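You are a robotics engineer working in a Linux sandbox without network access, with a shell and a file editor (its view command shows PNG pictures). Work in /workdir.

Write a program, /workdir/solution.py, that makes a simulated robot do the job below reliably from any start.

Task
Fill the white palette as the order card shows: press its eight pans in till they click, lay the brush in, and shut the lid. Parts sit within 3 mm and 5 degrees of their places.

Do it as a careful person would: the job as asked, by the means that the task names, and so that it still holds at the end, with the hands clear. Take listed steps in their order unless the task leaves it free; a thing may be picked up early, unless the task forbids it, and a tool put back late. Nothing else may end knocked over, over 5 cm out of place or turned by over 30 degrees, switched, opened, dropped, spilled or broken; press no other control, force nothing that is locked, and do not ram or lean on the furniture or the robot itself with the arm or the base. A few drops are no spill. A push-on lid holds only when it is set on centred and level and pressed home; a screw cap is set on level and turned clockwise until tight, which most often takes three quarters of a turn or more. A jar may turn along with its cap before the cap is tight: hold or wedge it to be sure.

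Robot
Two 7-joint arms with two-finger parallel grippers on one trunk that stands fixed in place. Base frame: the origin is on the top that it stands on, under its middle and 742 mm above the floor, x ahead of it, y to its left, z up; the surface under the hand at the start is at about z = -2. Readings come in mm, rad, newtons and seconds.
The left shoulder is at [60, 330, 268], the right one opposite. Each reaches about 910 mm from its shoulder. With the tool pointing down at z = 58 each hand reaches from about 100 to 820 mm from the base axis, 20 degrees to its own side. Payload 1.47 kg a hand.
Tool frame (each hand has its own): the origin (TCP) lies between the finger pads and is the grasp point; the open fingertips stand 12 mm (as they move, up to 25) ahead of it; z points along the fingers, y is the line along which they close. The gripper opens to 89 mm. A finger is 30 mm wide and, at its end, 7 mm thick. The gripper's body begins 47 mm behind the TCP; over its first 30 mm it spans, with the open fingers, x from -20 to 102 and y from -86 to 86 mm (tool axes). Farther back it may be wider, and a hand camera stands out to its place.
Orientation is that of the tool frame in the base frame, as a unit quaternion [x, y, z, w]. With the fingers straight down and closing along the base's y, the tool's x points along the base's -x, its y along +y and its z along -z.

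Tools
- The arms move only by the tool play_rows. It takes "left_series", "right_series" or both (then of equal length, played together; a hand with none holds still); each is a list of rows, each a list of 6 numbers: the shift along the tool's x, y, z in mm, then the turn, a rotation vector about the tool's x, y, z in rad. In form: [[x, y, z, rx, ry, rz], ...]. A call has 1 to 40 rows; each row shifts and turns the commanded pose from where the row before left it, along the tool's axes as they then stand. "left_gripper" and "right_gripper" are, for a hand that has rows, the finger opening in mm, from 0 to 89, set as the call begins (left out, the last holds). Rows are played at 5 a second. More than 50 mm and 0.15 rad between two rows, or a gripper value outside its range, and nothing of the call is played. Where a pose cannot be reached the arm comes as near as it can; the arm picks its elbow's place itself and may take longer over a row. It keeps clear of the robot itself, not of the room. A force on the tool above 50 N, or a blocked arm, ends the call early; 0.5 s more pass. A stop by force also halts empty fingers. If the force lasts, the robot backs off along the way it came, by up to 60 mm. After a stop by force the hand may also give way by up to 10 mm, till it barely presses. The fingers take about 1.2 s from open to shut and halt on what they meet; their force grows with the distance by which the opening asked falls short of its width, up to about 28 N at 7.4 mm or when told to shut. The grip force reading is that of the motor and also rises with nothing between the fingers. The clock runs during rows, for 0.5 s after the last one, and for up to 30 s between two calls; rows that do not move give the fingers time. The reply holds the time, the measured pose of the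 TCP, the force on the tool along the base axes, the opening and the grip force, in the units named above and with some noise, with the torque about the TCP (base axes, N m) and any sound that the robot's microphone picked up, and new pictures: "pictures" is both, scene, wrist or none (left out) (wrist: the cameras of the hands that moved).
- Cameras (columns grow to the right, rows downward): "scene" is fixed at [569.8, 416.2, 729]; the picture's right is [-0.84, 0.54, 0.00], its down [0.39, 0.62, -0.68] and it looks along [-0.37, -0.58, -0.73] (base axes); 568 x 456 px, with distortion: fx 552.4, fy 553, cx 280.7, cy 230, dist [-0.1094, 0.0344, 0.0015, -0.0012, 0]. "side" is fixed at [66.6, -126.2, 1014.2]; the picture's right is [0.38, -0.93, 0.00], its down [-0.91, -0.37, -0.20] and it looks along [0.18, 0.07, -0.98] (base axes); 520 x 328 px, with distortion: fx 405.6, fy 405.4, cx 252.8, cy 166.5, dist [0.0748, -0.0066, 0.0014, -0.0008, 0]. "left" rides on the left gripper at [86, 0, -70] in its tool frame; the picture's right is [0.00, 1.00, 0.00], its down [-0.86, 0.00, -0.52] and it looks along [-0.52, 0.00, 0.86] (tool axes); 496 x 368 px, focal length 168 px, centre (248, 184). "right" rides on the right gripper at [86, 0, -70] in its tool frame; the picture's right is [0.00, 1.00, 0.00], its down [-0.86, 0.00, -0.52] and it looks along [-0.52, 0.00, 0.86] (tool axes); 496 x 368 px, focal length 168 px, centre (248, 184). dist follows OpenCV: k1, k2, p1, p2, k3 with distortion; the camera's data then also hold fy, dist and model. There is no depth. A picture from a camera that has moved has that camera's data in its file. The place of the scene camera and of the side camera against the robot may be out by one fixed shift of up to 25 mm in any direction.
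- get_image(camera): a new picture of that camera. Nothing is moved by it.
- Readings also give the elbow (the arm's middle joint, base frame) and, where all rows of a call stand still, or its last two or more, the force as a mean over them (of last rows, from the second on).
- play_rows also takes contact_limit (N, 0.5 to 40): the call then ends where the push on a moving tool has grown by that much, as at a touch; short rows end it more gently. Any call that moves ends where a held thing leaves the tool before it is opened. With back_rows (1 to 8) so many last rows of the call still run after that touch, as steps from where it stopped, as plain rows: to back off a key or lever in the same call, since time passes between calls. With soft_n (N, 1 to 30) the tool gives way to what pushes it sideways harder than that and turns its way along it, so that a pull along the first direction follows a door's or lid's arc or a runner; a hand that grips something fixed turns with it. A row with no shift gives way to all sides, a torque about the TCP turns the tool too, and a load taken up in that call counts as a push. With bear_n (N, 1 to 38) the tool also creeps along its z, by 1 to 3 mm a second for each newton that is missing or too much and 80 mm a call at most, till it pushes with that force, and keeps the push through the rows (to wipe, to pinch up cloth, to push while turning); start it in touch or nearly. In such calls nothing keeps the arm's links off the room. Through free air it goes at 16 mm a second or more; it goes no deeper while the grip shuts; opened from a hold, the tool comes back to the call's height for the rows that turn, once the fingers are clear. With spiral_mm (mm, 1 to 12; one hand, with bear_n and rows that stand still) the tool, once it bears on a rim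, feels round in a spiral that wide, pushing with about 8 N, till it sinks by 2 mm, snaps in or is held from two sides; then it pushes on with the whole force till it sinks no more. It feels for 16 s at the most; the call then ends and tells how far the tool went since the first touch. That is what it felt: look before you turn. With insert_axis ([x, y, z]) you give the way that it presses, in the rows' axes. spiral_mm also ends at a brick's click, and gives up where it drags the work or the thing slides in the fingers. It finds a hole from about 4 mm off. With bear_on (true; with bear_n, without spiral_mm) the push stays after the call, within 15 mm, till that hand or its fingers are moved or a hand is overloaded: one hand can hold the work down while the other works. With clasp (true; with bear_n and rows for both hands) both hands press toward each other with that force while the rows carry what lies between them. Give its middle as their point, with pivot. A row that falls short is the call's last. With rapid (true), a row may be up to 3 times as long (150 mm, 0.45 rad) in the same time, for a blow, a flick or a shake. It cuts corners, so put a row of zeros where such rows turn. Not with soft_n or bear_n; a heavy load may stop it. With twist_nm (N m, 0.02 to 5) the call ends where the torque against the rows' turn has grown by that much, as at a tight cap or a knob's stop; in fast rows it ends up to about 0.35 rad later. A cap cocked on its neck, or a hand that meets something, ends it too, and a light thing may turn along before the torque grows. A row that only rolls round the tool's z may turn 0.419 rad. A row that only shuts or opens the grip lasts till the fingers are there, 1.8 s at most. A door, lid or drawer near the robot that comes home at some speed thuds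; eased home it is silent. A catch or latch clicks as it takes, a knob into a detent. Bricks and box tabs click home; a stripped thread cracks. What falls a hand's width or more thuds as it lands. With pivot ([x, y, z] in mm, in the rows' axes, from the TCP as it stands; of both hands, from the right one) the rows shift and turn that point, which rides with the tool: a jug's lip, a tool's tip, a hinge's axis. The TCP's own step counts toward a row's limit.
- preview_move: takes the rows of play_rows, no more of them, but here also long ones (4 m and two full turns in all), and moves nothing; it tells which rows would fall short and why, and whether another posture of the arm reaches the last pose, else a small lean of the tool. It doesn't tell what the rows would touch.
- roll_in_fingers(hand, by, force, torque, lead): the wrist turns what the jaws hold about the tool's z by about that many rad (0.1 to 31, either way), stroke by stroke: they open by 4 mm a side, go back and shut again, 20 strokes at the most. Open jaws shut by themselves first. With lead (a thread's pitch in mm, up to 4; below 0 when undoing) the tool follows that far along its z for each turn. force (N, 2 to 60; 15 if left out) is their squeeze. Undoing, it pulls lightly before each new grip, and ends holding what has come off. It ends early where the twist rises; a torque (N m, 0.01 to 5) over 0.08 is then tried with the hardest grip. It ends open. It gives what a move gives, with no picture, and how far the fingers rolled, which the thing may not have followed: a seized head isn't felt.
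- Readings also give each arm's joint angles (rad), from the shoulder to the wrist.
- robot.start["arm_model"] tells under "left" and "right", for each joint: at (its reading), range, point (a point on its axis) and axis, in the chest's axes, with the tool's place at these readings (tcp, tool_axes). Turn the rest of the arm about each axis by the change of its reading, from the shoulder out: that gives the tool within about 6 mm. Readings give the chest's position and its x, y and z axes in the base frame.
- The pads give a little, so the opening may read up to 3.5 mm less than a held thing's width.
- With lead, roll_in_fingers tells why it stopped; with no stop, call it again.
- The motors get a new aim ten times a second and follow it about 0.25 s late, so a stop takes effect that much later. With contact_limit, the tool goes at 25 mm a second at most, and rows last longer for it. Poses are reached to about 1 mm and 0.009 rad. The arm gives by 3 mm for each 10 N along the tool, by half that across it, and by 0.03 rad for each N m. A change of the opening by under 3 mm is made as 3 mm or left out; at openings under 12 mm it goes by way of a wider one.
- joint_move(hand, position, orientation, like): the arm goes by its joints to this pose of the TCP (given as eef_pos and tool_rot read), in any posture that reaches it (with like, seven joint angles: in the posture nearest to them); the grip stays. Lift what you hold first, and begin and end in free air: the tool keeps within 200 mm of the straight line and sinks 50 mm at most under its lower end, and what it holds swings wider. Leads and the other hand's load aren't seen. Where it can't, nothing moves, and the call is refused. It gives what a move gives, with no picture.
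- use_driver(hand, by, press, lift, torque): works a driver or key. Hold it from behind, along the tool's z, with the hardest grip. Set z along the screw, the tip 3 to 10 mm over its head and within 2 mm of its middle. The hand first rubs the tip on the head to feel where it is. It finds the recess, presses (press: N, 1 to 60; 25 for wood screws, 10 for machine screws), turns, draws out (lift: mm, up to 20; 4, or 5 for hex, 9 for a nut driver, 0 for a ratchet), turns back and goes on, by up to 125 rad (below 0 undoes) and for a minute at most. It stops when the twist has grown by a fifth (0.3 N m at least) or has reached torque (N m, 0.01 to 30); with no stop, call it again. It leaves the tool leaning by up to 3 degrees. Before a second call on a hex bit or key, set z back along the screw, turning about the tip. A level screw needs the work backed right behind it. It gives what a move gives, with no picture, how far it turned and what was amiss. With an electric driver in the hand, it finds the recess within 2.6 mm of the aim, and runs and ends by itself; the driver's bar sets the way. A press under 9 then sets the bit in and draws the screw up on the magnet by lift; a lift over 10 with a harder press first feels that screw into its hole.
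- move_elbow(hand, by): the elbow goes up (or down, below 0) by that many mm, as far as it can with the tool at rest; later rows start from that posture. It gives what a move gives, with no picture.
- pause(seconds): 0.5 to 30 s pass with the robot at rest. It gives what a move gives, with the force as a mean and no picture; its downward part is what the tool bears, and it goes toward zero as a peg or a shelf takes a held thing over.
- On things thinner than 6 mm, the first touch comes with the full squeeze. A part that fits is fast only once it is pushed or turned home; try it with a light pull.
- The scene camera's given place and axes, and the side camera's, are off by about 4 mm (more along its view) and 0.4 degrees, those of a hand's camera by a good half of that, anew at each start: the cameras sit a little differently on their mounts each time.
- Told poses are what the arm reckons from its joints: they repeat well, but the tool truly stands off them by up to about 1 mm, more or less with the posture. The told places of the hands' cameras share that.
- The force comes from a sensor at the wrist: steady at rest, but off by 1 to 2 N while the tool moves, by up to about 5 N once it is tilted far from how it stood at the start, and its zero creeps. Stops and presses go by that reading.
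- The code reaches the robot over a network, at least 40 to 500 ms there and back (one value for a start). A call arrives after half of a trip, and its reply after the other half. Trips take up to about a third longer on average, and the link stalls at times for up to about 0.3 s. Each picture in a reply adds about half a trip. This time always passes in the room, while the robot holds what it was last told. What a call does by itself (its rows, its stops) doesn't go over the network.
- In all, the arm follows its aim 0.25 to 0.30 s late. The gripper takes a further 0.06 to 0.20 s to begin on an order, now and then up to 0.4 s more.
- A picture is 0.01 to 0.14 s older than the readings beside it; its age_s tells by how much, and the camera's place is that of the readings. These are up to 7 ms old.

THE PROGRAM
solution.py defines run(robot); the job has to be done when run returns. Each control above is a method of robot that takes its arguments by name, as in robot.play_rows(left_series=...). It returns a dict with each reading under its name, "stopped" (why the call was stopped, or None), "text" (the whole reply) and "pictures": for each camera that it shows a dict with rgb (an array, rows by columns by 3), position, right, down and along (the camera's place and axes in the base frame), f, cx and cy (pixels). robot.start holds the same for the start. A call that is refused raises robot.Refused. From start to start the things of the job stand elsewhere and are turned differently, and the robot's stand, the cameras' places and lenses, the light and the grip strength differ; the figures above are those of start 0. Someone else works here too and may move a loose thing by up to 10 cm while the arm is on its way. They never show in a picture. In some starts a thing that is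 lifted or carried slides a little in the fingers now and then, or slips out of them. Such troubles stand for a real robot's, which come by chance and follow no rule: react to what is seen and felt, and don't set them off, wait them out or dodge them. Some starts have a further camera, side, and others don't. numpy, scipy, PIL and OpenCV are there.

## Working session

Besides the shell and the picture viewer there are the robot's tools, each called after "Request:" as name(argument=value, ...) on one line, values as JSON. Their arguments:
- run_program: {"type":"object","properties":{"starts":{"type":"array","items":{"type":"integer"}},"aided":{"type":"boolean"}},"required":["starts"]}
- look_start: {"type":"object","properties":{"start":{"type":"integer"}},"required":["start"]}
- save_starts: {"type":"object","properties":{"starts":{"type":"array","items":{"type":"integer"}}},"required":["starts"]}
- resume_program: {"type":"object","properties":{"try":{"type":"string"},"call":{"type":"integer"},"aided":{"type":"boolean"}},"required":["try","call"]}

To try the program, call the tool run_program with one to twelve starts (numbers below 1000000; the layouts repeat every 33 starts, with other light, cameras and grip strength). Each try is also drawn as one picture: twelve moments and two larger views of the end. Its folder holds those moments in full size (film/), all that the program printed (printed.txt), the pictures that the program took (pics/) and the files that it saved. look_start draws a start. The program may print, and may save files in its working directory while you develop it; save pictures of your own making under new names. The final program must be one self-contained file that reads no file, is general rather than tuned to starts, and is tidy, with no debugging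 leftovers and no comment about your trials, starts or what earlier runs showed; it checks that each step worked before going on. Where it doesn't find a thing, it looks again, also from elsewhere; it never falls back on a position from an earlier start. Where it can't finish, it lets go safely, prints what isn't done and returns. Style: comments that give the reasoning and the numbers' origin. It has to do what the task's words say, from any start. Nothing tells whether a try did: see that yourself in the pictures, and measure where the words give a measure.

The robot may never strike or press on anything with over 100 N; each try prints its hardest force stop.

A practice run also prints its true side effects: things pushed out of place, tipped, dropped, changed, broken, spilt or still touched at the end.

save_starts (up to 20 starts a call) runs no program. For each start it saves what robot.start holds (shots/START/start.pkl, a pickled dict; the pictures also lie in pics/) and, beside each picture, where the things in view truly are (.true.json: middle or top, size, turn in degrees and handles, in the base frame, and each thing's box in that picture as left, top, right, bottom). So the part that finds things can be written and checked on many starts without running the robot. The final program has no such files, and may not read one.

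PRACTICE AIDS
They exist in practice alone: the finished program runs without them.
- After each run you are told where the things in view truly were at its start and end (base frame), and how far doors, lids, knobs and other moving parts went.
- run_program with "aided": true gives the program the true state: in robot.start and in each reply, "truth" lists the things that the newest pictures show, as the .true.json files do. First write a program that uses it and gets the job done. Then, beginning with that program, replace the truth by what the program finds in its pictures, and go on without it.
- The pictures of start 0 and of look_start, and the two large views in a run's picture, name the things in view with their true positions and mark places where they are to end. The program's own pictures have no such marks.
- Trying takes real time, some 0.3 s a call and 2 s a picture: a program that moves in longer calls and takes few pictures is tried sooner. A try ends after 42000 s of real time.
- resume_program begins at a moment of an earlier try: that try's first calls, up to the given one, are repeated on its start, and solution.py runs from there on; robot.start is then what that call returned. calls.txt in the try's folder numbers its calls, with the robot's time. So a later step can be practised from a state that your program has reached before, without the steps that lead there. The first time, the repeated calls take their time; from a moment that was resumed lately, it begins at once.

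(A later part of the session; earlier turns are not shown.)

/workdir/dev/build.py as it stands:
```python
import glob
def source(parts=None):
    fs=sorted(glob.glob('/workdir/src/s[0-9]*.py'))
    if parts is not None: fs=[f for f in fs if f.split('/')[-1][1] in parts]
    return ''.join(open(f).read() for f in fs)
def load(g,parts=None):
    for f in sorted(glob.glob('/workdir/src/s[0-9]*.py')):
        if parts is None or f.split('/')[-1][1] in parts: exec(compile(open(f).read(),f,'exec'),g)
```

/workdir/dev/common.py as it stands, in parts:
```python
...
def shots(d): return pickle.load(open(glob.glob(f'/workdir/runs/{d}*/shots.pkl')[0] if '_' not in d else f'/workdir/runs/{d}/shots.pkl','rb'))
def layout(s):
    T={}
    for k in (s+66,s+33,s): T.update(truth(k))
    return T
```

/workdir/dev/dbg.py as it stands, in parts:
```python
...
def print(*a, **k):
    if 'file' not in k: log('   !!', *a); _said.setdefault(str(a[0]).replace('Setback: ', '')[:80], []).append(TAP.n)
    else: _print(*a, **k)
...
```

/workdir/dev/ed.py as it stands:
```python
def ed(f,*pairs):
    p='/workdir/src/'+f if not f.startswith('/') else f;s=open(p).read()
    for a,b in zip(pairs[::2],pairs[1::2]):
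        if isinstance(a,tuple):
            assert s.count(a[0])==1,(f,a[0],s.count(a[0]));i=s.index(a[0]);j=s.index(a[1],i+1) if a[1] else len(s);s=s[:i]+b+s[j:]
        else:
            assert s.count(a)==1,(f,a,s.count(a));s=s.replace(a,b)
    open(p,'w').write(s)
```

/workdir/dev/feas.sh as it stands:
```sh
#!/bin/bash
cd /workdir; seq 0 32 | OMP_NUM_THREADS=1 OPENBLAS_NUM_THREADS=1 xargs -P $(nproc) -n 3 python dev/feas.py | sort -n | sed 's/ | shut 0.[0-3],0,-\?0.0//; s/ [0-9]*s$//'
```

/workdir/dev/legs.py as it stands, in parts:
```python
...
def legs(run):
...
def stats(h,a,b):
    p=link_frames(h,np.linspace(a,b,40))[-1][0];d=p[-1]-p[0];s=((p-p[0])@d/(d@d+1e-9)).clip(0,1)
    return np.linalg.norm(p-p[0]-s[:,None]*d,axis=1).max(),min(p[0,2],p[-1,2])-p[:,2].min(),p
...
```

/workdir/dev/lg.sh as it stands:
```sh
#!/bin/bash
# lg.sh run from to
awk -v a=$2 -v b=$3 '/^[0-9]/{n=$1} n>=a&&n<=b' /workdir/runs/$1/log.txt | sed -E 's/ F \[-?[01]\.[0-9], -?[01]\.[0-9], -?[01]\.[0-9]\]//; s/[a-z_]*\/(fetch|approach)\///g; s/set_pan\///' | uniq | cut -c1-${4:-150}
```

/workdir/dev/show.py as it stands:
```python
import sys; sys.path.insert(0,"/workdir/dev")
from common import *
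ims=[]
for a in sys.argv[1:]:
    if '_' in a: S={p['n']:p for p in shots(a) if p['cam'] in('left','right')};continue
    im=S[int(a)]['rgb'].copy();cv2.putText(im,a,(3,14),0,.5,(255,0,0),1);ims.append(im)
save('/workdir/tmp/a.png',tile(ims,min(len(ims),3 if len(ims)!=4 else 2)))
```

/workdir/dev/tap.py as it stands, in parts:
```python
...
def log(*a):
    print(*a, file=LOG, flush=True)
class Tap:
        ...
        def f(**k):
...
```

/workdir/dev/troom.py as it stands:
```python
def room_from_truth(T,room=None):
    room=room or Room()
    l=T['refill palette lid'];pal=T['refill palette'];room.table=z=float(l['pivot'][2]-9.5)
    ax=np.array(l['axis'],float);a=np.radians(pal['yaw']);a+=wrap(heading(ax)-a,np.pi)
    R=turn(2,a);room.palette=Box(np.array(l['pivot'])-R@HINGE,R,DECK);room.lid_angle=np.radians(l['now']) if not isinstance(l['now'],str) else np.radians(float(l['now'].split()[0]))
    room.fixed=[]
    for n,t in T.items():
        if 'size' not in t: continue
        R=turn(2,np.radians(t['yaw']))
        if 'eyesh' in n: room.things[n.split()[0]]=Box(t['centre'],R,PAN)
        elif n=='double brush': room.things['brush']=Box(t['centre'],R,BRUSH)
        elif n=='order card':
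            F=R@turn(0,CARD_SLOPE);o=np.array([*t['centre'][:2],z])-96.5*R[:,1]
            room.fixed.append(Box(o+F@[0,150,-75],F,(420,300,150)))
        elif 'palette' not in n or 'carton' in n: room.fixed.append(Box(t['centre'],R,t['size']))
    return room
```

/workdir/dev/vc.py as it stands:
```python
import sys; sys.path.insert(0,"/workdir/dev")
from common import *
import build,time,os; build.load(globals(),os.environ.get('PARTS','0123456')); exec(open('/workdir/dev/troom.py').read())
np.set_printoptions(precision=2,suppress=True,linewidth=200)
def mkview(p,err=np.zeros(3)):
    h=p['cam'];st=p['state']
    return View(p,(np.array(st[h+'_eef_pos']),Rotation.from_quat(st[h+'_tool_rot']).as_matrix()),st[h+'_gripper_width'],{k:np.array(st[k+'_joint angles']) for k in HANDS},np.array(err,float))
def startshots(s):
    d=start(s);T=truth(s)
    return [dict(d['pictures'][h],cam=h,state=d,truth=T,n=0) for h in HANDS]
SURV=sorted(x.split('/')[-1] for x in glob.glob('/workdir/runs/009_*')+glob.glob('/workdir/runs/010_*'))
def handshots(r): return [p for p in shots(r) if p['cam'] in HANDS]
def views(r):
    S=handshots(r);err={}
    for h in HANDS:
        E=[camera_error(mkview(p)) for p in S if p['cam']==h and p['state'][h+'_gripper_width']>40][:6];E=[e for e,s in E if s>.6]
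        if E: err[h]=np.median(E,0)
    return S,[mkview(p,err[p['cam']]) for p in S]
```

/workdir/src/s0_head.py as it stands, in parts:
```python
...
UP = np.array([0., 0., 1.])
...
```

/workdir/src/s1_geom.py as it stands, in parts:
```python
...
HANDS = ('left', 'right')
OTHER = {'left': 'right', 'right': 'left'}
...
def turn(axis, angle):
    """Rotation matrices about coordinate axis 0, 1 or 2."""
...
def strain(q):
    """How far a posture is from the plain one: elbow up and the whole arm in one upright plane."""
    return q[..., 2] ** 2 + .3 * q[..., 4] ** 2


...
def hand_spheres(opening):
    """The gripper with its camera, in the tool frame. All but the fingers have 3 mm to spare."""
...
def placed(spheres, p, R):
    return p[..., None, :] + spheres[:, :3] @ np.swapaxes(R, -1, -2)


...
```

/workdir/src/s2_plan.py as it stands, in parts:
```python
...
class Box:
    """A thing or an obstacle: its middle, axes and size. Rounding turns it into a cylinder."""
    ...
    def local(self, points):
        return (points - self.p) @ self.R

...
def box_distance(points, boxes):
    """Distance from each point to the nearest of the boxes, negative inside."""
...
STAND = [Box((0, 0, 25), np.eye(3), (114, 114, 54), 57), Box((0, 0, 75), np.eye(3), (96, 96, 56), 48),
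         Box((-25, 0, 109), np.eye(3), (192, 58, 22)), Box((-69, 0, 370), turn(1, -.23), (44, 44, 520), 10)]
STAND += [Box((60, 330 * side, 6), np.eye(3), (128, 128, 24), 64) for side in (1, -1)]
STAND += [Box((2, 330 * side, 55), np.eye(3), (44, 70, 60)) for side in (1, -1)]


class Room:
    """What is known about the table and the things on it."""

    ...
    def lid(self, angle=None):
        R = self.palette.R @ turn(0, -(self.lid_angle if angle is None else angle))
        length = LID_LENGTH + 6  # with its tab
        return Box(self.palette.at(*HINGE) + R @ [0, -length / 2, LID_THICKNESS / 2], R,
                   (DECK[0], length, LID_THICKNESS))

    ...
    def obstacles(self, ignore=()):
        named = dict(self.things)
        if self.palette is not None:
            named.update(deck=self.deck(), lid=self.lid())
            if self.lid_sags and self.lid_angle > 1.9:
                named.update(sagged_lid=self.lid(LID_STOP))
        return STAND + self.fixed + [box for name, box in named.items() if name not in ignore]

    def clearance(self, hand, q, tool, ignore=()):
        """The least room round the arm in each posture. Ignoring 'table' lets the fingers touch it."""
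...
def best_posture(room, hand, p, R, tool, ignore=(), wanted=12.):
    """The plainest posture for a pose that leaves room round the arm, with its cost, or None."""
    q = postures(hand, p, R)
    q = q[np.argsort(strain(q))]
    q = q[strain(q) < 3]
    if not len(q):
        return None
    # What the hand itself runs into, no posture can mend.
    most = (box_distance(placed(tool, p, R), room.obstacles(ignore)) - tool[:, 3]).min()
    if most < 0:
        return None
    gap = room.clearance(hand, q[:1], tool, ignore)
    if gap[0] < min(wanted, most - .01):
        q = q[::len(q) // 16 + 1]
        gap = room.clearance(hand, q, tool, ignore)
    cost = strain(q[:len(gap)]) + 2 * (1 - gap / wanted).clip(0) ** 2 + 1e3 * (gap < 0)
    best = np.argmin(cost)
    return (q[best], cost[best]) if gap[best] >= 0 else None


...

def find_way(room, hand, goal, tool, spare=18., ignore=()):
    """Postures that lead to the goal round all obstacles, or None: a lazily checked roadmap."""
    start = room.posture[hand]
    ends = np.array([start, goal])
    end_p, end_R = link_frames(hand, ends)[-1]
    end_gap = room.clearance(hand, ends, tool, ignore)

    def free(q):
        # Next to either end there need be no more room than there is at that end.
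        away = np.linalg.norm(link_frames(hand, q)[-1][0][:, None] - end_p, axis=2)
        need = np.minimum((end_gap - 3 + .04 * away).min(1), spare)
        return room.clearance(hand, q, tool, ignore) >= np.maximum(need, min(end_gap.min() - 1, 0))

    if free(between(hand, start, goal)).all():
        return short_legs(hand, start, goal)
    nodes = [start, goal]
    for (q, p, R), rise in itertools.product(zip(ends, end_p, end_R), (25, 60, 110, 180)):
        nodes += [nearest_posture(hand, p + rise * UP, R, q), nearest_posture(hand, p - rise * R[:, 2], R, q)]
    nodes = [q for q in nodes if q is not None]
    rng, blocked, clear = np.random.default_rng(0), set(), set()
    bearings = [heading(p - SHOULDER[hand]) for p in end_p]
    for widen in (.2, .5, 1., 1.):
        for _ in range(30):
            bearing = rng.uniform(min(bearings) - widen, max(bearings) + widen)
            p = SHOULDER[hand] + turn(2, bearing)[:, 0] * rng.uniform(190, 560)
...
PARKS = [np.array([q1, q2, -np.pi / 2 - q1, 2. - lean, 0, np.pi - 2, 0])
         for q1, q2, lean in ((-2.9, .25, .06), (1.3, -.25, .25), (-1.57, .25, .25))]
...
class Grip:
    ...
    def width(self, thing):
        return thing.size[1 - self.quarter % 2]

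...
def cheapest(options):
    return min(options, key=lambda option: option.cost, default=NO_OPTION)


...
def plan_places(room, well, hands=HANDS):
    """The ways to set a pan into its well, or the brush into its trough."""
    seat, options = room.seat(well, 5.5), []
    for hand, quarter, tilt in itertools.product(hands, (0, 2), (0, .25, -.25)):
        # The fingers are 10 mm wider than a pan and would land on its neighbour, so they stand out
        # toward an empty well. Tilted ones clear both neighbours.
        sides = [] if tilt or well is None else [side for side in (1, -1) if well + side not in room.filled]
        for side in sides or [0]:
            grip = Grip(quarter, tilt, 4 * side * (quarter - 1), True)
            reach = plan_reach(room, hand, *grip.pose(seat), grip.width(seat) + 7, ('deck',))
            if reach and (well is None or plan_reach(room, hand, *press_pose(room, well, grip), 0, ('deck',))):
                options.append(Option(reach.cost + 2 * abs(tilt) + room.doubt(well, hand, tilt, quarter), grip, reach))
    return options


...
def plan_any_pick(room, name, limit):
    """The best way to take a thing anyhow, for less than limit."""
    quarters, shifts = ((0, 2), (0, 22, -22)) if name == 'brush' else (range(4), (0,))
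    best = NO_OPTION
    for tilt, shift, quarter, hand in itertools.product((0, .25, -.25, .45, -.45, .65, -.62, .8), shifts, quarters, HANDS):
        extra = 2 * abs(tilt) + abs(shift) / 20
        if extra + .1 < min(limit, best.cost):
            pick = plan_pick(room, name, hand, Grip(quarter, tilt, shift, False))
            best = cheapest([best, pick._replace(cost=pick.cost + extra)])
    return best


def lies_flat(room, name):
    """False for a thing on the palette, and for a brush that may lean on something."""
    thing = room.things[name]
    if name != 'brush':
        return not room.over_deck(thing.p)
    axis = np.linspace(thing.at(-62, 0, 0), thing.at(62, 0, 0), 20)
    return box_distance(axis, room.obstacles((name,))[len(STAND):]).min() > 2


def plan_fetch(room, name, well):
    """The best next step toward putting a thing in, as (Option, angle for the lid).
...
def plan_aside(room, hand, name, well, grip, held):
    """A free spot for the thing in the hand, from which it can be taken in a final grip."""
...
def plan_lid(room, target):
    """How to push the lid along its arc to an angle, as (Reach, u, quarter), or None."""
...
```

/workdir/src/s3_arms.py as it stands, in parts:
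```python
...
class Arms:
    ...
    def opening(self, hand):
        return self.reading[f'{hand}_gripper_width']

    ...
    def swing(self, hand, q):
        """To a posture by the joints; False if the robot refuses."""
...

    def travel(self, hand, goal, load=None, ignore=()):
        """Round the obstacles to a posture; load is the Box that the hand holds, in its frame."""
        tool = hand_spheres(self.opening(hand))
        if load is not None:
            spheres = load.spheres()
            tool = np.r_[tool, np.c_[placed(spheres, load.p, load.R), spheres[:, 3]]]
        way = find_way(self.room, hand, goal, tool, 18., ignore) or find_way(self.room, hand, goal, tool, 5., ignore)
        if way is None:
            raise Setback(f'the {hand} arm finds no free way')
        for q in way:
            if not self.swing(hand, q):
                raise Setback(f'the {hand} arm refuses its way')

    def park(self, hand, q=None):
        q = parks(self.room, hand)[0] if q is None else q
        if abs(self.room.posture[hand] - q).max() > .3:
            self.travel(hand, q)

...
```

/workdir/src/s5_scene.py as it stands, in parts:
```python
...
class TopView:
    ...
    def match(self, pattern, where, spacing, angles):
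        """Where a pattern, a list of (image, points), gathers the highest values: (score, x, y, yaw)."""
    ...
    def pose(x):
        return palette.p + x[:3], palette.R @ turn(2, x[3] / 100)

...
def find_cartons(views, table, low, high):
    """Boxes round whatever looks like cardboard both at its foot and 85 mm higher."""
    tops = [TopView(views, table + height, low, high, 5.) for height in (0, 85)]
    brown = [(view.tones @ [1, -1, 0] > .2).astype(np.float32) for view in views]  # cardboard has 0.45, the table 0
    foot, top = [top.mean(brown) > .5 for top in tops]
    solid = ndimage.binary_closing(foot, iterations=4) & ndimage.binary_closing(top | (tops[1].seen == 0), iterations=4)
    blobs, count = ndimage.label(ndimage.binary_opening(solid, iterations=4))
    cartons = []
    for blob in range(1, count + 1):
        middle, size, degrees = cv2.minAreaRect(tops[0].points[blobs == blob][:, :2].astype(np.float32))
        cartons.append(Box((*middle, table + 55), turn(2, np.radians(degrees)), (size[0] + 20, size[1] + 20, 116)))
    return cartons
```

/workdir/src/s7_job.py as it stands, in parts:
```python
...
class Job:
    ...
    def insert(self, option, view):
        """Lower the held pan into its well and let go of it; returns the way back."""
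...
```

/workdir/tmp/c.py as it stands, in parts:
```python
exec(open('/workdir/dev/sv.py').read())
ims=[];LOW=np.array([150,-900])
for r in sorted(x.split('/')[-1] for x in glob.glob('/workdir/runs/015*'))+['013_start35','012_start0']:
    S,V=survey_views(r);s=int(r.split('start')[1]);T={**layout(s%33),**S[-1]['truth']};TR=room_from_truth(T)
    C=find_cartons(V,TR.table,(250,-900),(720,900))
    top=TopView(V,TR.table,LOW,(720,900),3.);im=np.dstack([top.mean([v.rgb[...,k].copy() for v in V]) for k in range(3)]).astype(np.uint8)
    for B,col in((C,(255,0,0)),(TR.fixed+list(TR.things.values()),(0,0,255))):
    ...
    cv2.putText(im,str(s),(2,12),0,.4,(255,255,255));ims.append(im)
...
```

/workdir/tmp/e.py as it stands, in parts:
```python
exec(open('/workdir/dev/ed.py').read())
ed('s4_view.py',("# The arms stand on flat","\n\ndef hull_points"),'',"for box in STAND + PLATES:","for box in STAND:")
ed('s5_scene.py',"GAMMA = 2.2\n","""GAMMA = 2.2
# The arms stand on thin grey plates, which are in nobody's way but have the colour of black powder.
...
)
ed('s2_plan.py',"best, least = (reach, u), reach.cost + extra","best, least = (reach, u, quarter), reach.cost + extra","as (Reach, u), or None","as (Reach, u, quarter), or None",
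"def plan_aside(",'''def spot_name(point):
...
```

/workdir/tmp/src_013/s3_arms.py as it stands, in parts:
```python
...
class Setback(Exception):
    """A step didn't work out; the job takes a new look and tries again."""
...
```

Request:
resume_program(try="015_start55", call=36, aided=true)

```text
start 55: the program ran to its end; ended at 453 s after 203 calls; force stops 0; side effects: pal white is still touched; picture: runs/022_start55/film.png
truly, at the start (base frame, mm): refill palette middle [314.0, 142.0, 4.0], turned 97.0 degrees; double brush middle [400.0, -119.0, 4.0], turned 169.0 degrees; white eyeshadow pan middle [67.0, -123.0, 3.0], turned -55.0 degrees; pink eyeshadow pan middle [169.0, 404.0, 3.0], turned 90.0 degrees; gold eyeshadow pan middle [326.0, 491.0, 3.0], turned 118.0 degrees; orange eyeshadow pan middle [192.0, 13.0, 3.0], turned -26.0 degrees; teal eyeshadow pan middle [194.0, 230.0, 3.0], turned -67.0 degrees; brown eyeshadow pan middle [148.0, 298.0, 3.0], turned 157.0 degrees; purple eyeshadow pan middle [124.0, 44.0, 3.0], turned -19.0 degrees; black eyeshadow pan middle [219.0, 174.0, 3.0], turned -146.0 degrees; order card middle [538.0, 186.0, 130.0], turned -90.0 degrees; carton of empty palettes middle [530.0, 646.0, 53.0], turned -94.0 degrees; green eyeshadow pan middle [260.0, -43.0, 3.0], turned -88.0 degrees; refill palette lid middle [234.0, 132.0, 41.0], turned to 125.8 degrees (shut 0.0, open 135.0); carton of brushes middle [514.0, -264.0, 43.0], turned -79.0 degrees; blue eyeshadow pan middle [193.0, 358.0, 3.0], turned -91.0 degrees
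truly, at the end (base frame, mm): refill palette middle [314.0, 142.0, 4.0], turned 97.0 degrees; double brush middle [400.0, -119.0, 4.0], turned 169.0 degrees; white eyeshadow pan middle [260.0, -65.0, 239.0], turned -36.0 degrees; pink eyeshadow pan middle [169.0, 404.0, 3.0], turned 90.0 degrees; gold eyeshadow pan middle [326.0, 491.0, 3.0], turned 118.0 degrees; orange eyeshadow pan middle [192.0, 13.0, 3.0], turned -26.0 degrees; teal eyeshadow pan middle [194.0, 230.0, 3.0], turned -67.0 degrees; brown eyeshadow pan middle [148.0, 298.0, 3.0], turned 157.0 degrees; purple eyeshadow pan middle [124.0, 44.0, 3.0], turned -19.0 degrees; black eyeshadow pan middle [219.0, 174.0, 3.0], turned -146.0 degrees; green eyeshadow pan middle [260.0, -43.0, 3.0], turned -88.0 degrees; brush stand middle [235.0, -153.0, 5.0], turned 0.0 degrees; refill palette lid middle [234.0, 132.0, 41.0], turned to 125.8 degrees (shut 0.0, open 135.0); carton of brushes middle [514.0, -264.0, 43.0], turned -79.0 degrees; order card middle [538.0, 186.0, 130.0], turned -90.0 degrees
truly, parts that move: refill palette lid turns from 0 (shut) to 135 (open) degrees: 125.8 at the start, 125.8 to 125.8 on the way, 125.8 at the end
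start ok1.7 [ 1.11 -0.17 -0.    2.13 -0.    1.18  0.  ]
tilt 0.2 ok1.4 ok1.1
tilt 0.3 ok1.4 ok1.2
tilt 0.4 ok1.6 ok1.1
tilt 0.5 ok1.9 ok1.3
tilt 0.7 ok2.0 ok1.3
tilt 1.0 ok2.7 ok1.5
spin 0.1 [('ok1.6', 'ok7.3'), ('ok1.8', 'ok4.6'), ('ok1.5', 'ok2.8'), ('ok1.2', 'ok2.0')] 33.9
spin 0.15 [('ok1.7', 'ok7.2'), ('ok1.9', 'ok4.5'), ('ok1.4', 'ok2.8'), ('ok1.3', 'ok1.9')] 33.9
spin 0.2 [('ok1.6', 'ok7.2'), ('ok1.9', 'ok4.5'), ('ok1.5', 'ok2.8'), ('ok1.3', 'ok2.0')] 33.9
spin 0.25 [('ok1.7', 'ok7.2'), ('ok1.9', 'ok4.5'), ('ok1.4', 'ok2.8'), ('ok1.2', 'ok2.0')] 33.9
spin 0.35 [('ok1.7', 'ok7.2'), ('ok1.9', 'ok4.5'), ('ok1.5', 'ok2.8'), ('ok1.2', 'ok1.9')] 33.9
spin 0.6 [('ok1.7', 'ok7.2'), ('ok1.8', 'ok4.6'), ('ok1.5', 'ok2.8'), ('ok1.2', 'ok1.9')] 33.9

time 452.9 cpu 1
```

```bash
cd /workdir && cat > tmp/l.py <<'EOF'
__name__='x';exec(open('/workdir/dev/legs.py').read())
A=[]
for r in sorted(x.split('/')[-1] for x in glob.glob('/workdir/runs/01[35]*')):
    L=legs(r)
    for prev,(n,h,a,b,k,t) in zip(L,L[1:]):
        if k=='ok' and prev[0]==n-1 and prev[4]=='ok' and prev[1]==h:
            p=stats(h,a,b)[2];A.append((np.linalg.norm(np.diff(p,axis=0),axis=1).sum(),abs(a-b).max(),t,r,n,a,b))
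X=np.array([a[:3] for a in A]);print(len(X))
s=least_squares(lambda x:np.maximum(X[:,0]*x[0],X[:,1]*x[1])+x[2]-X[:,2],[.004,1.1,.9],loss='soft_l1',f_scale=.1);print(s.x)
for e,a in sorted(zip(s.fun,A),key=lambda z:z[0])[:8]: print('%.1f'%e,np.round(a[:3],1),*a[3:])
EOF
python tmp/l.py
```

```text
460
[0.   1.11 1.02]
-3.4 [32.3  0.2  4.7] 013_start55 66 [1.32 0.65 0.01 1.54 0.3  0.93 1.57] [1.11 0.71 0.21 1.59 0.42 0.86 1.4 ]
-0.9 [341.4   1.    3.1] 015_start55 15 [-1.26 -0.36 -0.03  2.35 -0.01  1.15 -0.04] [-0.22 -0.49  0.07  2.55 -0.38  1.01 -0.78]
-0.9 [156.7   0.5   2.5] 013_start55 43 [ 1.32 -0.15  0.07  2.52  0.02  0.77 -1.42] [ 1.23  0.27  0.01  1.99  0.    0.88 -1.11]
-0.9 [282.7   1.3   3.3] 013_start38 199 [-1.59 -0.76 -0.03  2.88 -0.03  1.02 -0.24] [-2.83  0.21  1.24  1.94  0.05  1.14 -0.04]
-0.8 [255.9   0.6   2.7] 015_start38 95 [ 0.96 -0.12 -0.    2.33 -0.    0.93  1.94] [ 1.3   0.5   0.02  1.84 -0.01  0.8   1.32]
-0.8 [171.6   2.    4.1] 015_start55 268 [ 0.91 -0.11  0.01  2.5   0.    0.76  0.14] [ 0.44 -0.24  0.06  2.81  0.03  0.56  2.16]
-0.8 [512.1   1.6   3.6] 015_start49 464 [-1.58 -0.8  -0.03  2.83 -0.02  1.11 -0.18] [ 0.01 -0.27 -0.01  2.45  0.    0.96 -0.87]
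-0.8 [432.4   2.    4.1] 015_start49 340 [-0.45 -0.44 -0.1   2.65 -0.13  0.94  0.24] [-2.06 -1.08 -0.22  3.13 -0.22  1.09  2.28]
```

```bash
cd /workdir && cat > dev/slips.py <<'EOF'
exec(open('/workdir/dev/vc.py').read())
import re
for d in sorted(glob.glob('/workdir/runs/'+sys.argv[1]+'*')):
    r=d.split('/')[-1];L=open(d+'/log.txt').read().split('\n');S=shots(r);name=None;picks=0
    for l in L:
        m=re.match(r'   # plan (\w+)',l)
        if m: name=m[1]
        m=re.match(r'(\d+) ([\d.]+) (\S+) [lr] (\[[^\]]*\])',l)
        if not m: continue
        if m[3].endswith('pick/set_opening'): t0=float(m[2]);p0=np.array(eval(m[4]));picks+=1
        if 'left the tool' in l:
            n=int(m[1]);k=name+' eyeshadow pan' if name!='brush' else 'double brush';p=np.array(eval(m[4]))
            s=next((x for x in S if x['n']>n and k in x['seen']),None);t=s and s['truth'][k]
            print(r,n,name,'pick',picks,m[3][-22:],'dt %.1f'%(float(m[2])-t0),'moved',(p-p0).round(),'lands',t and ((t['centre']-p)[:2].round(),t['centre'][2],t.get('tilt'),t['size'],'pal',room_from_truth(s['truth']).palette.local(np.array(t['centre'])).round()))
    print(r,'picks',picks)
EOF
python dev/slips.py '01[1235]'
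```

```text
011_start0 picks 0
012_start0 picks 10
013_start35 picks 14
013_start38 92 black pick 3 /approach/travel/swing dt 3.8 moved [-36. 105. 107.] lands (array([-103.,  131.]), 2.0, 0, [20.0, 34.0, 10.0], 'pal', array([-74., 192.,   4.]))
013_start38 picks 4
013_start49 633 black pick 21 /approach/travel/swing dt 2.7 moved [-0.  0. 40.] lands (array([-37.,   7.]), 3.0, 0, [20.0, 34.0, 10.0], 'pal', array([ 65., -61.,   6.]))
013_start49 picks 21
013_start53 picks 3
013_start55 75 black pick 2 /approach/travel/swing dt 4.5 moved [ -59. -211.   57.] lands (array([126.,  90.]), 3.0, 0, [20.0, 34.0, 10.0], 'pal', array([43., 90.,  6.]))
013_start55 picks 8
013_start61 648 purple pick 22 /approach/travel/swing dt 6.1 moved [ 40. -22.  39.] lands (array([-4.,  4.]), -4.0, 0, [20.0, 34.0, 10.0], 'pal', array([ 18., 132.,   6.]))
013_start61 picks 25
015_start38 358 white pick 12 /approach/travel/swing dt 33.3 moved [ -3. 116. 192.] lands (array([-60.,  30.]), 2.0, 0, [20.0, 34.0, 10.0], 'pal', array([ 70., 308.,   4.]))
015_start38 374 white pick 13 /approach/travel/swing dt 21.5 moved [-130. -216.  272.] lands (array([ 24., 133.]), 2.0, 0, [20.0, 34.0, 10.0], 'pal', array([-39., 222.,   4.]))
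015_start38 picks 15
015_start40 picks 11
015_start49 178 purple pick 6 /approach/travel/swing dt 3.9 moved [113.  52.  45.] lands (array([-25., -15.]), 8.0, 90, [20.0, 34.0, 10.0], 'pal', array([ 132., -138.,   10.]))
015_start49 picks 9
015_start53 215 gold pick 6 /approach/travel/swing dt 3.5 moved [ 24. -67.  55.] lands (array([-11.,  32.]), 4.0, 0, [20.0, 34.0, 10.0], 'pal', array([188., -43.,   6.]))
015_start53 picks 11
015_start55 picks 13
015_start61 picks 11
```

```bash
cd /workdir && cp -r src tmp/src_016 && python - <<'EOF'
exec(open('/workdir/dev/ed.py').read())
ed('s2_plan.py','''STAND += [Box((2, 330 * side, 55), np.eye(3), (44, 70, 60)) for side in (1, -1)]
''','''STAND += [Box((2, 330 * side, 55), np.eye(3), (44, 70, 60)) for side in (1, -1)]
# Round the arms' feet the robot's guard keeps to coarser shapes; preview_move shows their size.
GUARDED = STAND + [Box((x, 330 * side, z), np.eye(3), size, rounding) for side in (1, -1)
                   for x, z, size, rounding in ((60, 50, (125, 125, 110), 31), (20, 61, (104, 116, 55), 52))]
''','return STAND + self.fixed +','return GUARDED + self.fixed +',
'[len(STAND):]','[len(GUARDED):]',
'''    q = q[strain(q) < 3]
''','''    # With the arm swivelled flat or the wrist turned over, rows make the elbow wander.
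    q = q[(abs(q[:, 2]) < 1.25) & (abs(q[:, 4]) < 1.5)]
''',
'''def find_way(room, hand, goal, tool, spare=18., ignore=()):
    """Postures that lead to the goal round all obstacles, or None: a lazily checked roadmap."""
''','''def find_way(room, hand, goal, tool, spare, refused):
    """Postures that lead to the goal round all obstacles and refused postures, or None."""
''','room.clearance(hand, ends, tool, ignore)','room.clearance(hand, ends, tool)',
'''        return room.clearance(hand, q, tool, ignore) >= np.maximum(need, min(end_gap.min() - 1, 0))
''','''        return ((room.clearance(hand, q, tool) >= np.maximum(need, min(end_gap.min() - 1, 0)))
                & (abs(q[:, None] - refused).max(2) > .1).all(1))
''','''    nodes = [start, goal]
''','''    # A roadmap of random postures, whose legs are checked only once a shortest way uses them.
    nodes = [start, goal]
''',
'''    for hand, quarter, tilt in itertools.product(hands, (0, 2), (0, .25, -.25)):
        # The fingers''','''    for tilt, hand, quarter in itertools.product((0, .25, -.25, .45, .6), hands, (0, 2)):
        # Steep tilts are for wells right by the robot; they lean the way that keeps the camera on top.
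        if tilt > .3 and cheapest(options).cost < 2 * tilt:
            break
        # The fingers''',
'''(range(4), (0,))''','''(range(4), (0, 5, -5))''')
ed('s3_arms.py',('    def travel(','    def park('),'''    def travel(self, hand, goal, load=None):
        """Round the obstacles to a posture; load is the Box that the hand holds, in its frame."""
        room, tool, refused = self.room, hand_spheres(self.opening(hand)), np.zeros((0, 7))
        if load is not None:
            spheres = load.spheres()
            tool = np.r_[tool, np.c_[placed(spheres, load.p, load.R), spheres[:, 3]]]
        while len(refused) < 4:
            way = find_way(room, hand, goal, tool, 18, refused) or find_way(room, hand, goal, tool, 5, refused)
            if way is None:
                break
            stuck = next((q for q in way if not self.swing(hand, q)), None)
            if stuck is None:
                return
            refused = np.r_[refused, [(room.posture[hand] + stuck) / 2]]
        raise Setback(f'the {hand} arm finds no free way')

''')
ed('s5_scene.py',('''    cartons = []
''',None),'''    cells, sharpness, cartons = tops[0].points, sum(tops[0].weights), []
    for blob in range(1, count + 1):
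        boxes = []
        for R in turn(2, np.radians(np.arange(0, 90, 3))):
            local = cells[blobs == blob] @ R
            boxes.append(Box(R @ (local.min(0) + local.max(0)) / 2 + 55 * UP, R, np.ptp(local, axis=0) + [20, 20, 116]))
        # A blob's far side is vague, so the best box is the one that takes in least of what is seen sharply.
        cartons.append(min(boxes, key=lambda box: sharpness[box_distance(cells, [box]) < 0].sum()))
    return cartons
''')
EOF
python tmp/c.py
```

```text
(no output)
```

View /workdir/tmp/a.png

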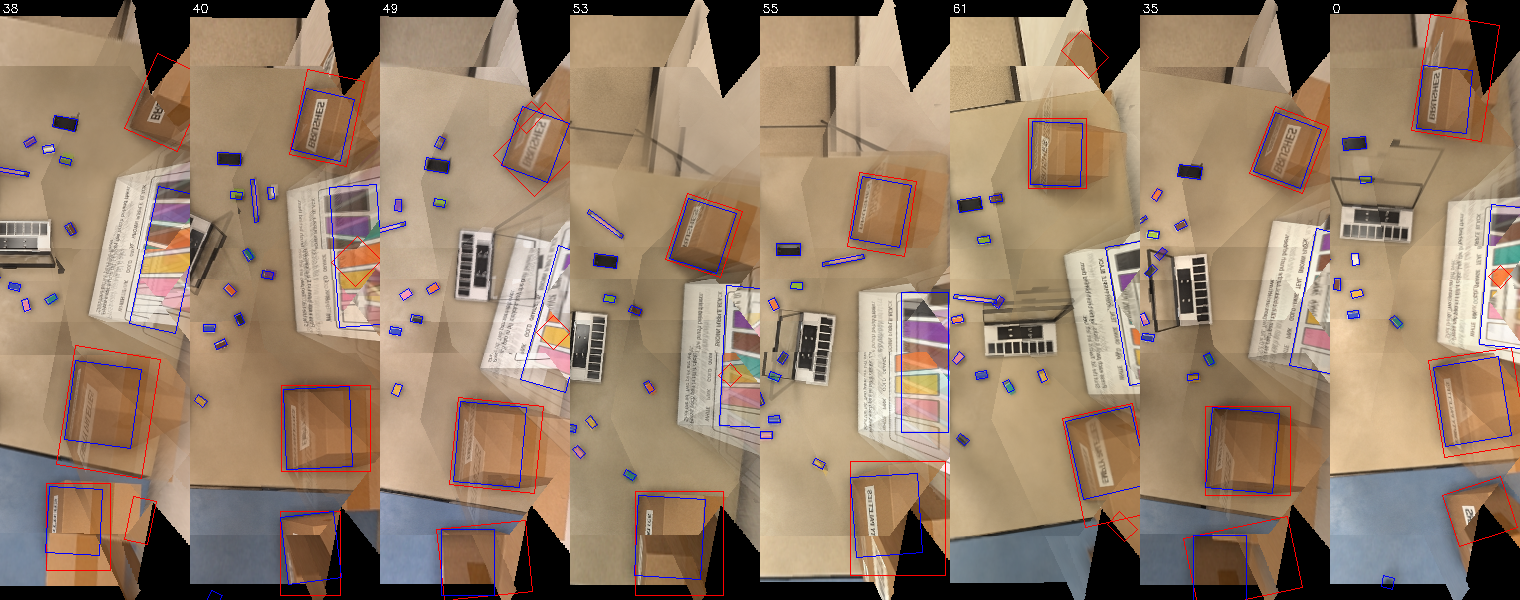

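```bash
cd /workdir && python - <<'EOF'
exec(open('/workdir/dev/ed.py').read())
ed('s5_scene.py','''    solid = ndimage.binary_closing(foot, iterations=4) & ndimage.binary_closing(top | (tops[1].seen == 0), iterations=4)
''','''    # Closing bridges the white labels, and opening removes the pans of like colour.
    solid = ndimage.binary_closing(foot, iterations=7) & ndimage.binary_closing(top | (tops[1].seen == 0), iterations=7)
''')
EOF
python tmp/c.py
cat > dev/feas.py <<'EOF'
import sys; sys.path.insert(0,"/workdir/dev")
from common import *
import build,time,os; build.load(globals(),'012'); exec(open('/workdir/dev/troom.py').read())
ORDER='white pink gold orange teal brown purple black'.split();SEED=int(os.environ.get('SEED',0))
def opt(o): return 'NONE' if o.reach is None else '%s%.1f%s%s'%(o.reach.hand[0],o.cost,'t%.2f'%o.grip.tilt if o.grip.tilt else '','' if o.grip.final else '*%d'%o.grip.shift)
def go(r,load=None,op=None):
    for h,q,tool in ((OTHER[r.hand],r.other,hand_spheres(0)),(r.hand,r.posture,hand_spheres(op or r.opening))):
        if h!=r.hand and abs(room.posture[h]-q).max()<.3: continue
        if load is not None and h==r.hand: sp=load.spheres();tool=np.r_[tool,np.c_[placed(sp,load.p,load.R),sp[:,3]]]
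        w=find_way(room,h,q,tool,18,np.zeros((0,7)))
        if w is None:
            w=find_way(room,h,q,tool,5,np.zeros((0,7)));out.append('(tight)' if w else '(NOWAY)')
        if w and (abs(np.array(w))[:,[2,4]]>[1.6,1.6]).any() and h==r.hand: out.append('(odd)')
        room.posture[h]=q
for s in (map(int,sys.argv[1:]) if sys.argv[1:] else range(33)):
    room=room_from_truth(layout(s));room.posture={h:PARKS[0] for h in HANDS};t0=time.time();out=[];done=set();rng=np.random.default_rng([s,SEED])
    for b in room.fixed:
        if 80<b.size[2]<115: b.size=np.r_[b.size[:2]+30,116];b.p[2]=room.table+55
    while 'brush' in room.things:
        left=[w for w in range(8) if w not in room.filled]
        wells={ORDER[w]:w for w in ([w for w in left if {w-1,w+1}&room.filled] or left)} or {'brush':None}
        for it in range(8):
            o,a,n=min([(*plan_fetch(room,n,w),n) for n,w in wells.items()],key=lambda p:p[0].cost);w=wells[n];wells={n:w}
            if SEED and it==0 and rng.random()<.5:
                for _ in range(50):
                    th=room.things[n];b=Box(th.p+rng.uniform(50,100)*turn(2,rng.uniform(0,7))[:,0],turn(2,th.yaw+rng.uniform(-.6,.6)),th.size);sp=b.spheres()
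                    if box_distance(placed(sp,b.p,b.R),room.obstacles((n,))).min()>25 and b.p[0]>0 and b.p[1]>-400 and box_distance(b.p+50*UP,[room.lid()])>40: room.things[n]=b;out.append('<%d,%d>'%tuple(b.p[:2]));break
                continue
            if o.reach is None: out.append(n[:3]+':NONE');break
            if a!=room.lid_angle:
                pl=plan_lid(room,a);out.append('lid%.0f(%s)'%(np.degrees(a),'%.1f,%d'%(pl[0].cost,pl[1]) if pl else 'NONE'))
                if pl: go(pl[0])
                room.lid_angle=a;room.posture={h:PARKS[0] for h in HANDS};continue
            if o.cost>1 or not o.grip.final: out.append(n[:3]+':'+opt(o))
            elif out and out[-1][0]=='<': out.pop()
            go(o.reach);th=room.things.pop(n);p,R=o.grip.pose(th);load=Box((th.p-p)@R,R.T@th.R,th.size)
            if o.grip.final:
                pl=cheapest(x for x in plan_places(room,w,[o.reach.hand]) if (x.grip.tilt,x.grip.shift)==(o.grip.tilt,o.grip.shift))
                go(pl.reach,load,o.grip.width(th)) if pl.reach else out.append('NOPLACE')
                break
            r=plan_aside(room,o.reach.hand,n,w,o.grip,th)
            if r.reach is None: out.append('NOSPOT');break
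            go(r.reach,load,o.grip.width(th));room.things[n]=Box(r.reach.p+r.reach.R@load.p,r.reach.R@load.R,th.size)
        else: out.append('LOOP')
        room.things.pop(n,0)
        if w is not None: room.filled.add(w)
    pl=plan_lid(room,.1)
    if pl: go(pl[0])
    print(s,*out,'| shut','%.1f,%d,%.1f'%(pl[0].cost,pl[1],pl[0].R[2,0]) if pl else 'NONE','%.0fs'%(time.time()-t0),flush=True)
EOF
time dev/feas.sh
```

```text
0 pur:r2.3t-0.45*0 bla:l2.1t-0.45*0 pin:l2.6t-0.62*0
1 pin:r2.5t-0.45*-5 bru:r1.5*0
2 pin:l1.2 lid100(0.2,0) bla:l2.0t-0.25*0 whi:l3.1t-0.62*-5 (tight) bru:r3.8t-0.62*0 lid126(0.0,0)
3 bro:l2.2t-0.45*0
4 lid100(0.3,0) ora:l2.2t-0.25*5 tea:l1.4t-0.25 lid126(0.0,0)
5 bla:l2.8t-0.45*-5 lid100(0.2,0) ora:r2.1t-0.25*-5 whi:r1.7t0.60 bru:r3.5t-0.45*0 lid126(0.0,0)
6 gol:l1.8t-0.25*0 lid100(0.2,0) bla:l2.3t-0.45*0 lid126(0.0,0)
7 gol:l2.2t0.45*0 lid100(0.2,0) pur:r1.3t0.45 bla:r1.4t0.60 lid126(0.0,0)
8 lid100(0.2,0) pur:l1.7t-0.25 lid126(0.0,0)
9 bru:r5.4t0.65*22
10 lid100(0.2,0) bro:l2.3t-0.45*0 lid126(0.0,0)
11 tea:l2.1t-0.45*0 lid100(0.2,0) whi:l1.7*0 lid126(0.0,0) bru:r1.3t0.25
12 whi:r1.8t0.25*0 lid60(0.2,0) ora:l2.2*0 lid100(0.0,0) lid126(0.0,0)
13 lid100(0.2,0) bro:r1.7t-0.25*0 bla:r1.9t-0.25*0 lid126(0.0,0)
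14 lid100(0.2,0) pin:l1.2 bro:r2.4t-0.45*-5 lid126(0.0,0)
15 | shut 0.3,-92,0.0
16 whi:r2.4t-0.45*0 | shut 1.4,45,0.0
17 pur:l1.7t-0.25 lid100(0.2,0) lid46(0.0,0) tea:r3.3t-0.25*-5 lid126(0.3,0)
18 pur:l2.5t-0.45*0 pin:l2.6t-0.45*0 whi:l3.3t0.25*0 whi:l1.7t0.45
19 bru:l3.0t0.65*0
20 lid100(0.2,0) pin:l1.9t-0.25*0 whi:r3.4t-0.25*-5 bla:l3.8t-0.45*-5 lid126(0.0,0)
21 lid100(0.3,45) ora:r2.1*-5 lid126(0.0,0) | shut 0.3,45,0.0
22 pin:l2.1t0.45*0 lid100(0.2,0) tea:r1.8t0.25*0 lid126(0.0,0) bro:l3.3t-0.45*-5 lid46(0.2,0) bla:r2.4*0 lid126(0.3,0)
23 bru:r1.5*0
24 lid100(0.3,0) pin:l2.2t-0.45*0 lid126(0.0,0)
25 pin:l2.1t-0.45*0 pur:l2.3t-0.45*0
26 lid100(0.2,0) lid126(0.0,0)
27 ora:l1.7*-5 bla:l1.2t-0.25
28 lid60(0.2,0) pur:l2.2*0 lid100(0.0,0) bla:l1.9t-0.25*0 lid126(0.0,0)
29 lid100(0.2,0) ora:l1.6*-5 bru:r3.7*22 lid126(0.0,0)
30 gol:r2.1t-0.25*-5 bla:r2.8t-0.45*0
31 lid100(0.2,0) bro:r2.2t0.25*-5 whi:l2.4t-0.25 lid126(0.0,0) bru:r2.0t-0.25*0
32 ora:r4.0t-0.62*-5 tea:l2.3t-0.45*0 bro:r2.3t-0.45*0
real	4m50.887s
user	8m58.441s
sys	0m9.559s
```

View /workdir/tmp/a.png

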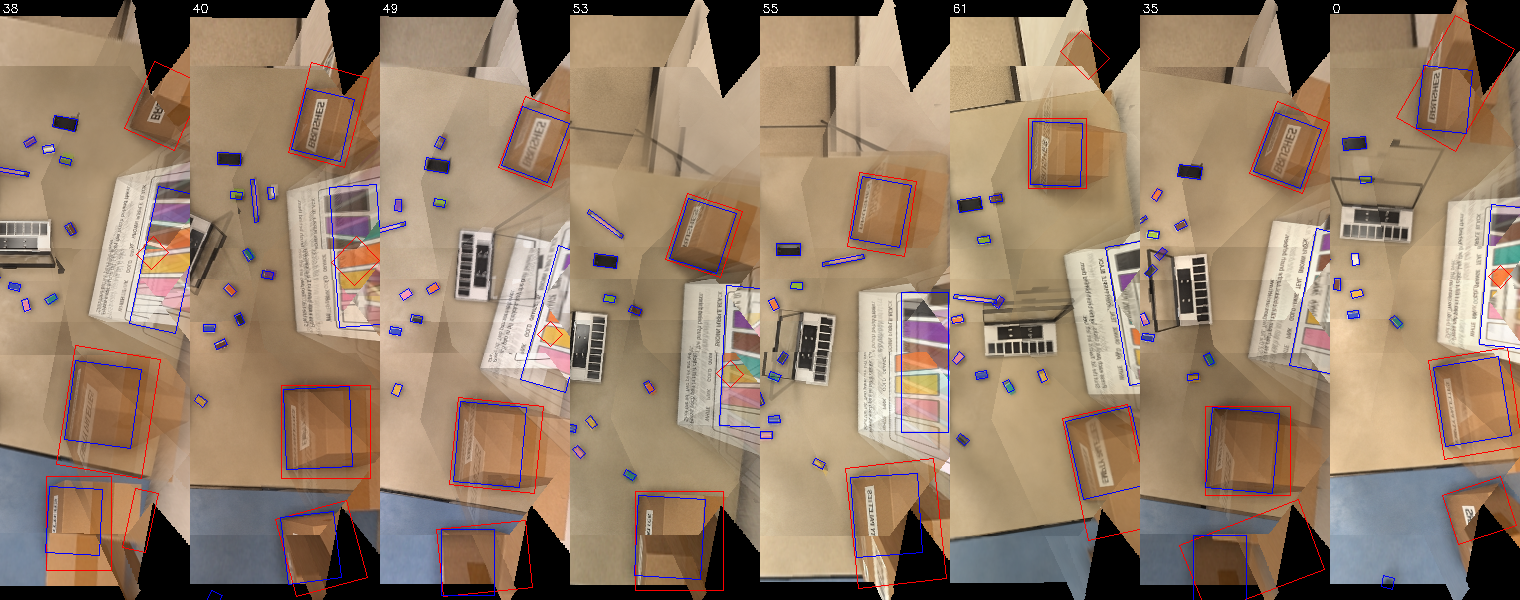

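```bash
cd /workdir && dev/lg.sh 015_start61 354 392 130 | grep -v 'travel/swing' | head -70; dev/lg.sh 015_start55 319 332 130 | grep -v travel/swing; python dev/show.py 015_start61 359 367 388 015_start55 321 330 015_start40 309
```

```text
354 601.7 lay_brush l [365.9, 94.7, 65.8] w 18.7
355 lay_brush get_image l
   # palette [355.03 117.11  -8.03] -182.75 moved [-0.32  0.18  0.24] err [-0.8 -0.2  1.5]
   # on deck brush ('[356.  96.   2.] err [1.1 0.7 1. ] 1deg tilt 41', array([-2.1, 21.4, 10. ]))
   # lidplan 6 ('left', 0.18, 0, array([ 0.,  0., -1.])) 0.1s
356 603.6 shut_lid/set_opening l [365.7, 94.6, 65.3] w 0.0
359 shut_lid/swing_lid get_image l
   # palette None
   !! Setback: the palette isn't where it was
360 610.6 recover/back_off l [348.8, -19.3, 151.5] w 0.0
362 recover/seek_palette/look_at get_image l
   # palette [355.83 117.11  -8.61] -182.76 moved [-0.8  -0.04 -0.58] err [-1.6 -0.2  0.9]
   # lid seen 133 131.0
   # lidplan 6 ('right', 0.54, 0, array([ 0.,  0., -1.])) 0.2s
367 shut_lid/swing_lid get_image r
   # palette None
   !! Setback: the palette isn't where it was
368 629.1 recover/back_off r [349.0, -26.3, 141.4] w 0.0
373 recover/seek_palette/look_at get_image l
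   # palette [355.04 117.2   -8.52] -182.7 moved [ 0.79 -0.05  0.09] err [-0.8 -0.3  1. ]
   # lid seen 132 131.0
   # lidplan 6 ('left', 0.35, -45, array([ 0.,  0., -1.])) 0.2s
375 shut_lid/swing_lid get_image l
   # palette None
   !! Setback: the palette isn't where it was
376 647.1 recover/back_off l [392.6, -26.8, 143.0] w 0.0
378 recover/seek_palette/look_at get_image l
   # palette [355.42 117.25  -8.54] -182.8 moved [-0.38 -0.06 -0.02] err [-1.1 -0.4  1. ]
   # lid seen 133 131.0
   # lidplan 6 ('right', 0.54, 45, array([ 0.,  0., -1.])) 0.3s
383 shut_lid/swing_lid get_image r
   # palette [355.15 117.26  -7.98] -183.02 moved [ 0.27 -0.    0.56] err [-0.7 -0.4  1.5]
   # lid seen 132 131.0
384 664.6 shut_lid/swing_lid/push_lid r [303.6, -24.0, 101.2] w 0.0
385 667.5 shut_lid/swing_lid/push_lid/touch r [303.6, -23.9, 61.6] w 0.0
386 676.9 shut_lid/swing_lid/push_lid r [310.8, 137.4, 43.8] w 0.0
387 678.4 shut_lid/swing_lid/push_lid r [310.1, 136.0, 85.4] w 0.0
388 shut_lid/swing_lid get_image r
   # palette None
   !! Setback: the palette isn't where it was
390 recover/seek_palette/look_at get_image r
   # palette [354.19 117.5   -8.07] -182.99 moved [ 0.97 -0.19 -0.08] err [ 0.3 -0.5  1.4]
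   # lid seen 11 6.2
   !! Setback: the way down is no longer free
321 swing_lid get_image l
   # palette None
   !! Setback: the palette isn't where it was
322 611.7 recover/back_off l [177.1, 127.4, 157.5] w 0.0
324 recover/seek_palette/look_at get_image l
   # palette [313.43 142.03  -1.89] -263.18 moved [-0.96 -0.21  0.06] err [-0.5  0.3  0.6]
   # lid seen 135 132.9
   # plan black c3.32 l q2 t0.00 s0 ASIDE open48 lid 46 0.8s
   # lidplan 46 ('right', 0.62, 0, array([ 0.,  0., -1.])) 0.1s
330 swing_lid get_image r
   # palette None
   !! Setback: the palette isn't where it was
331 636.9 recover/back_off r [169.4, 124.5, 145.4] w 0.0
```

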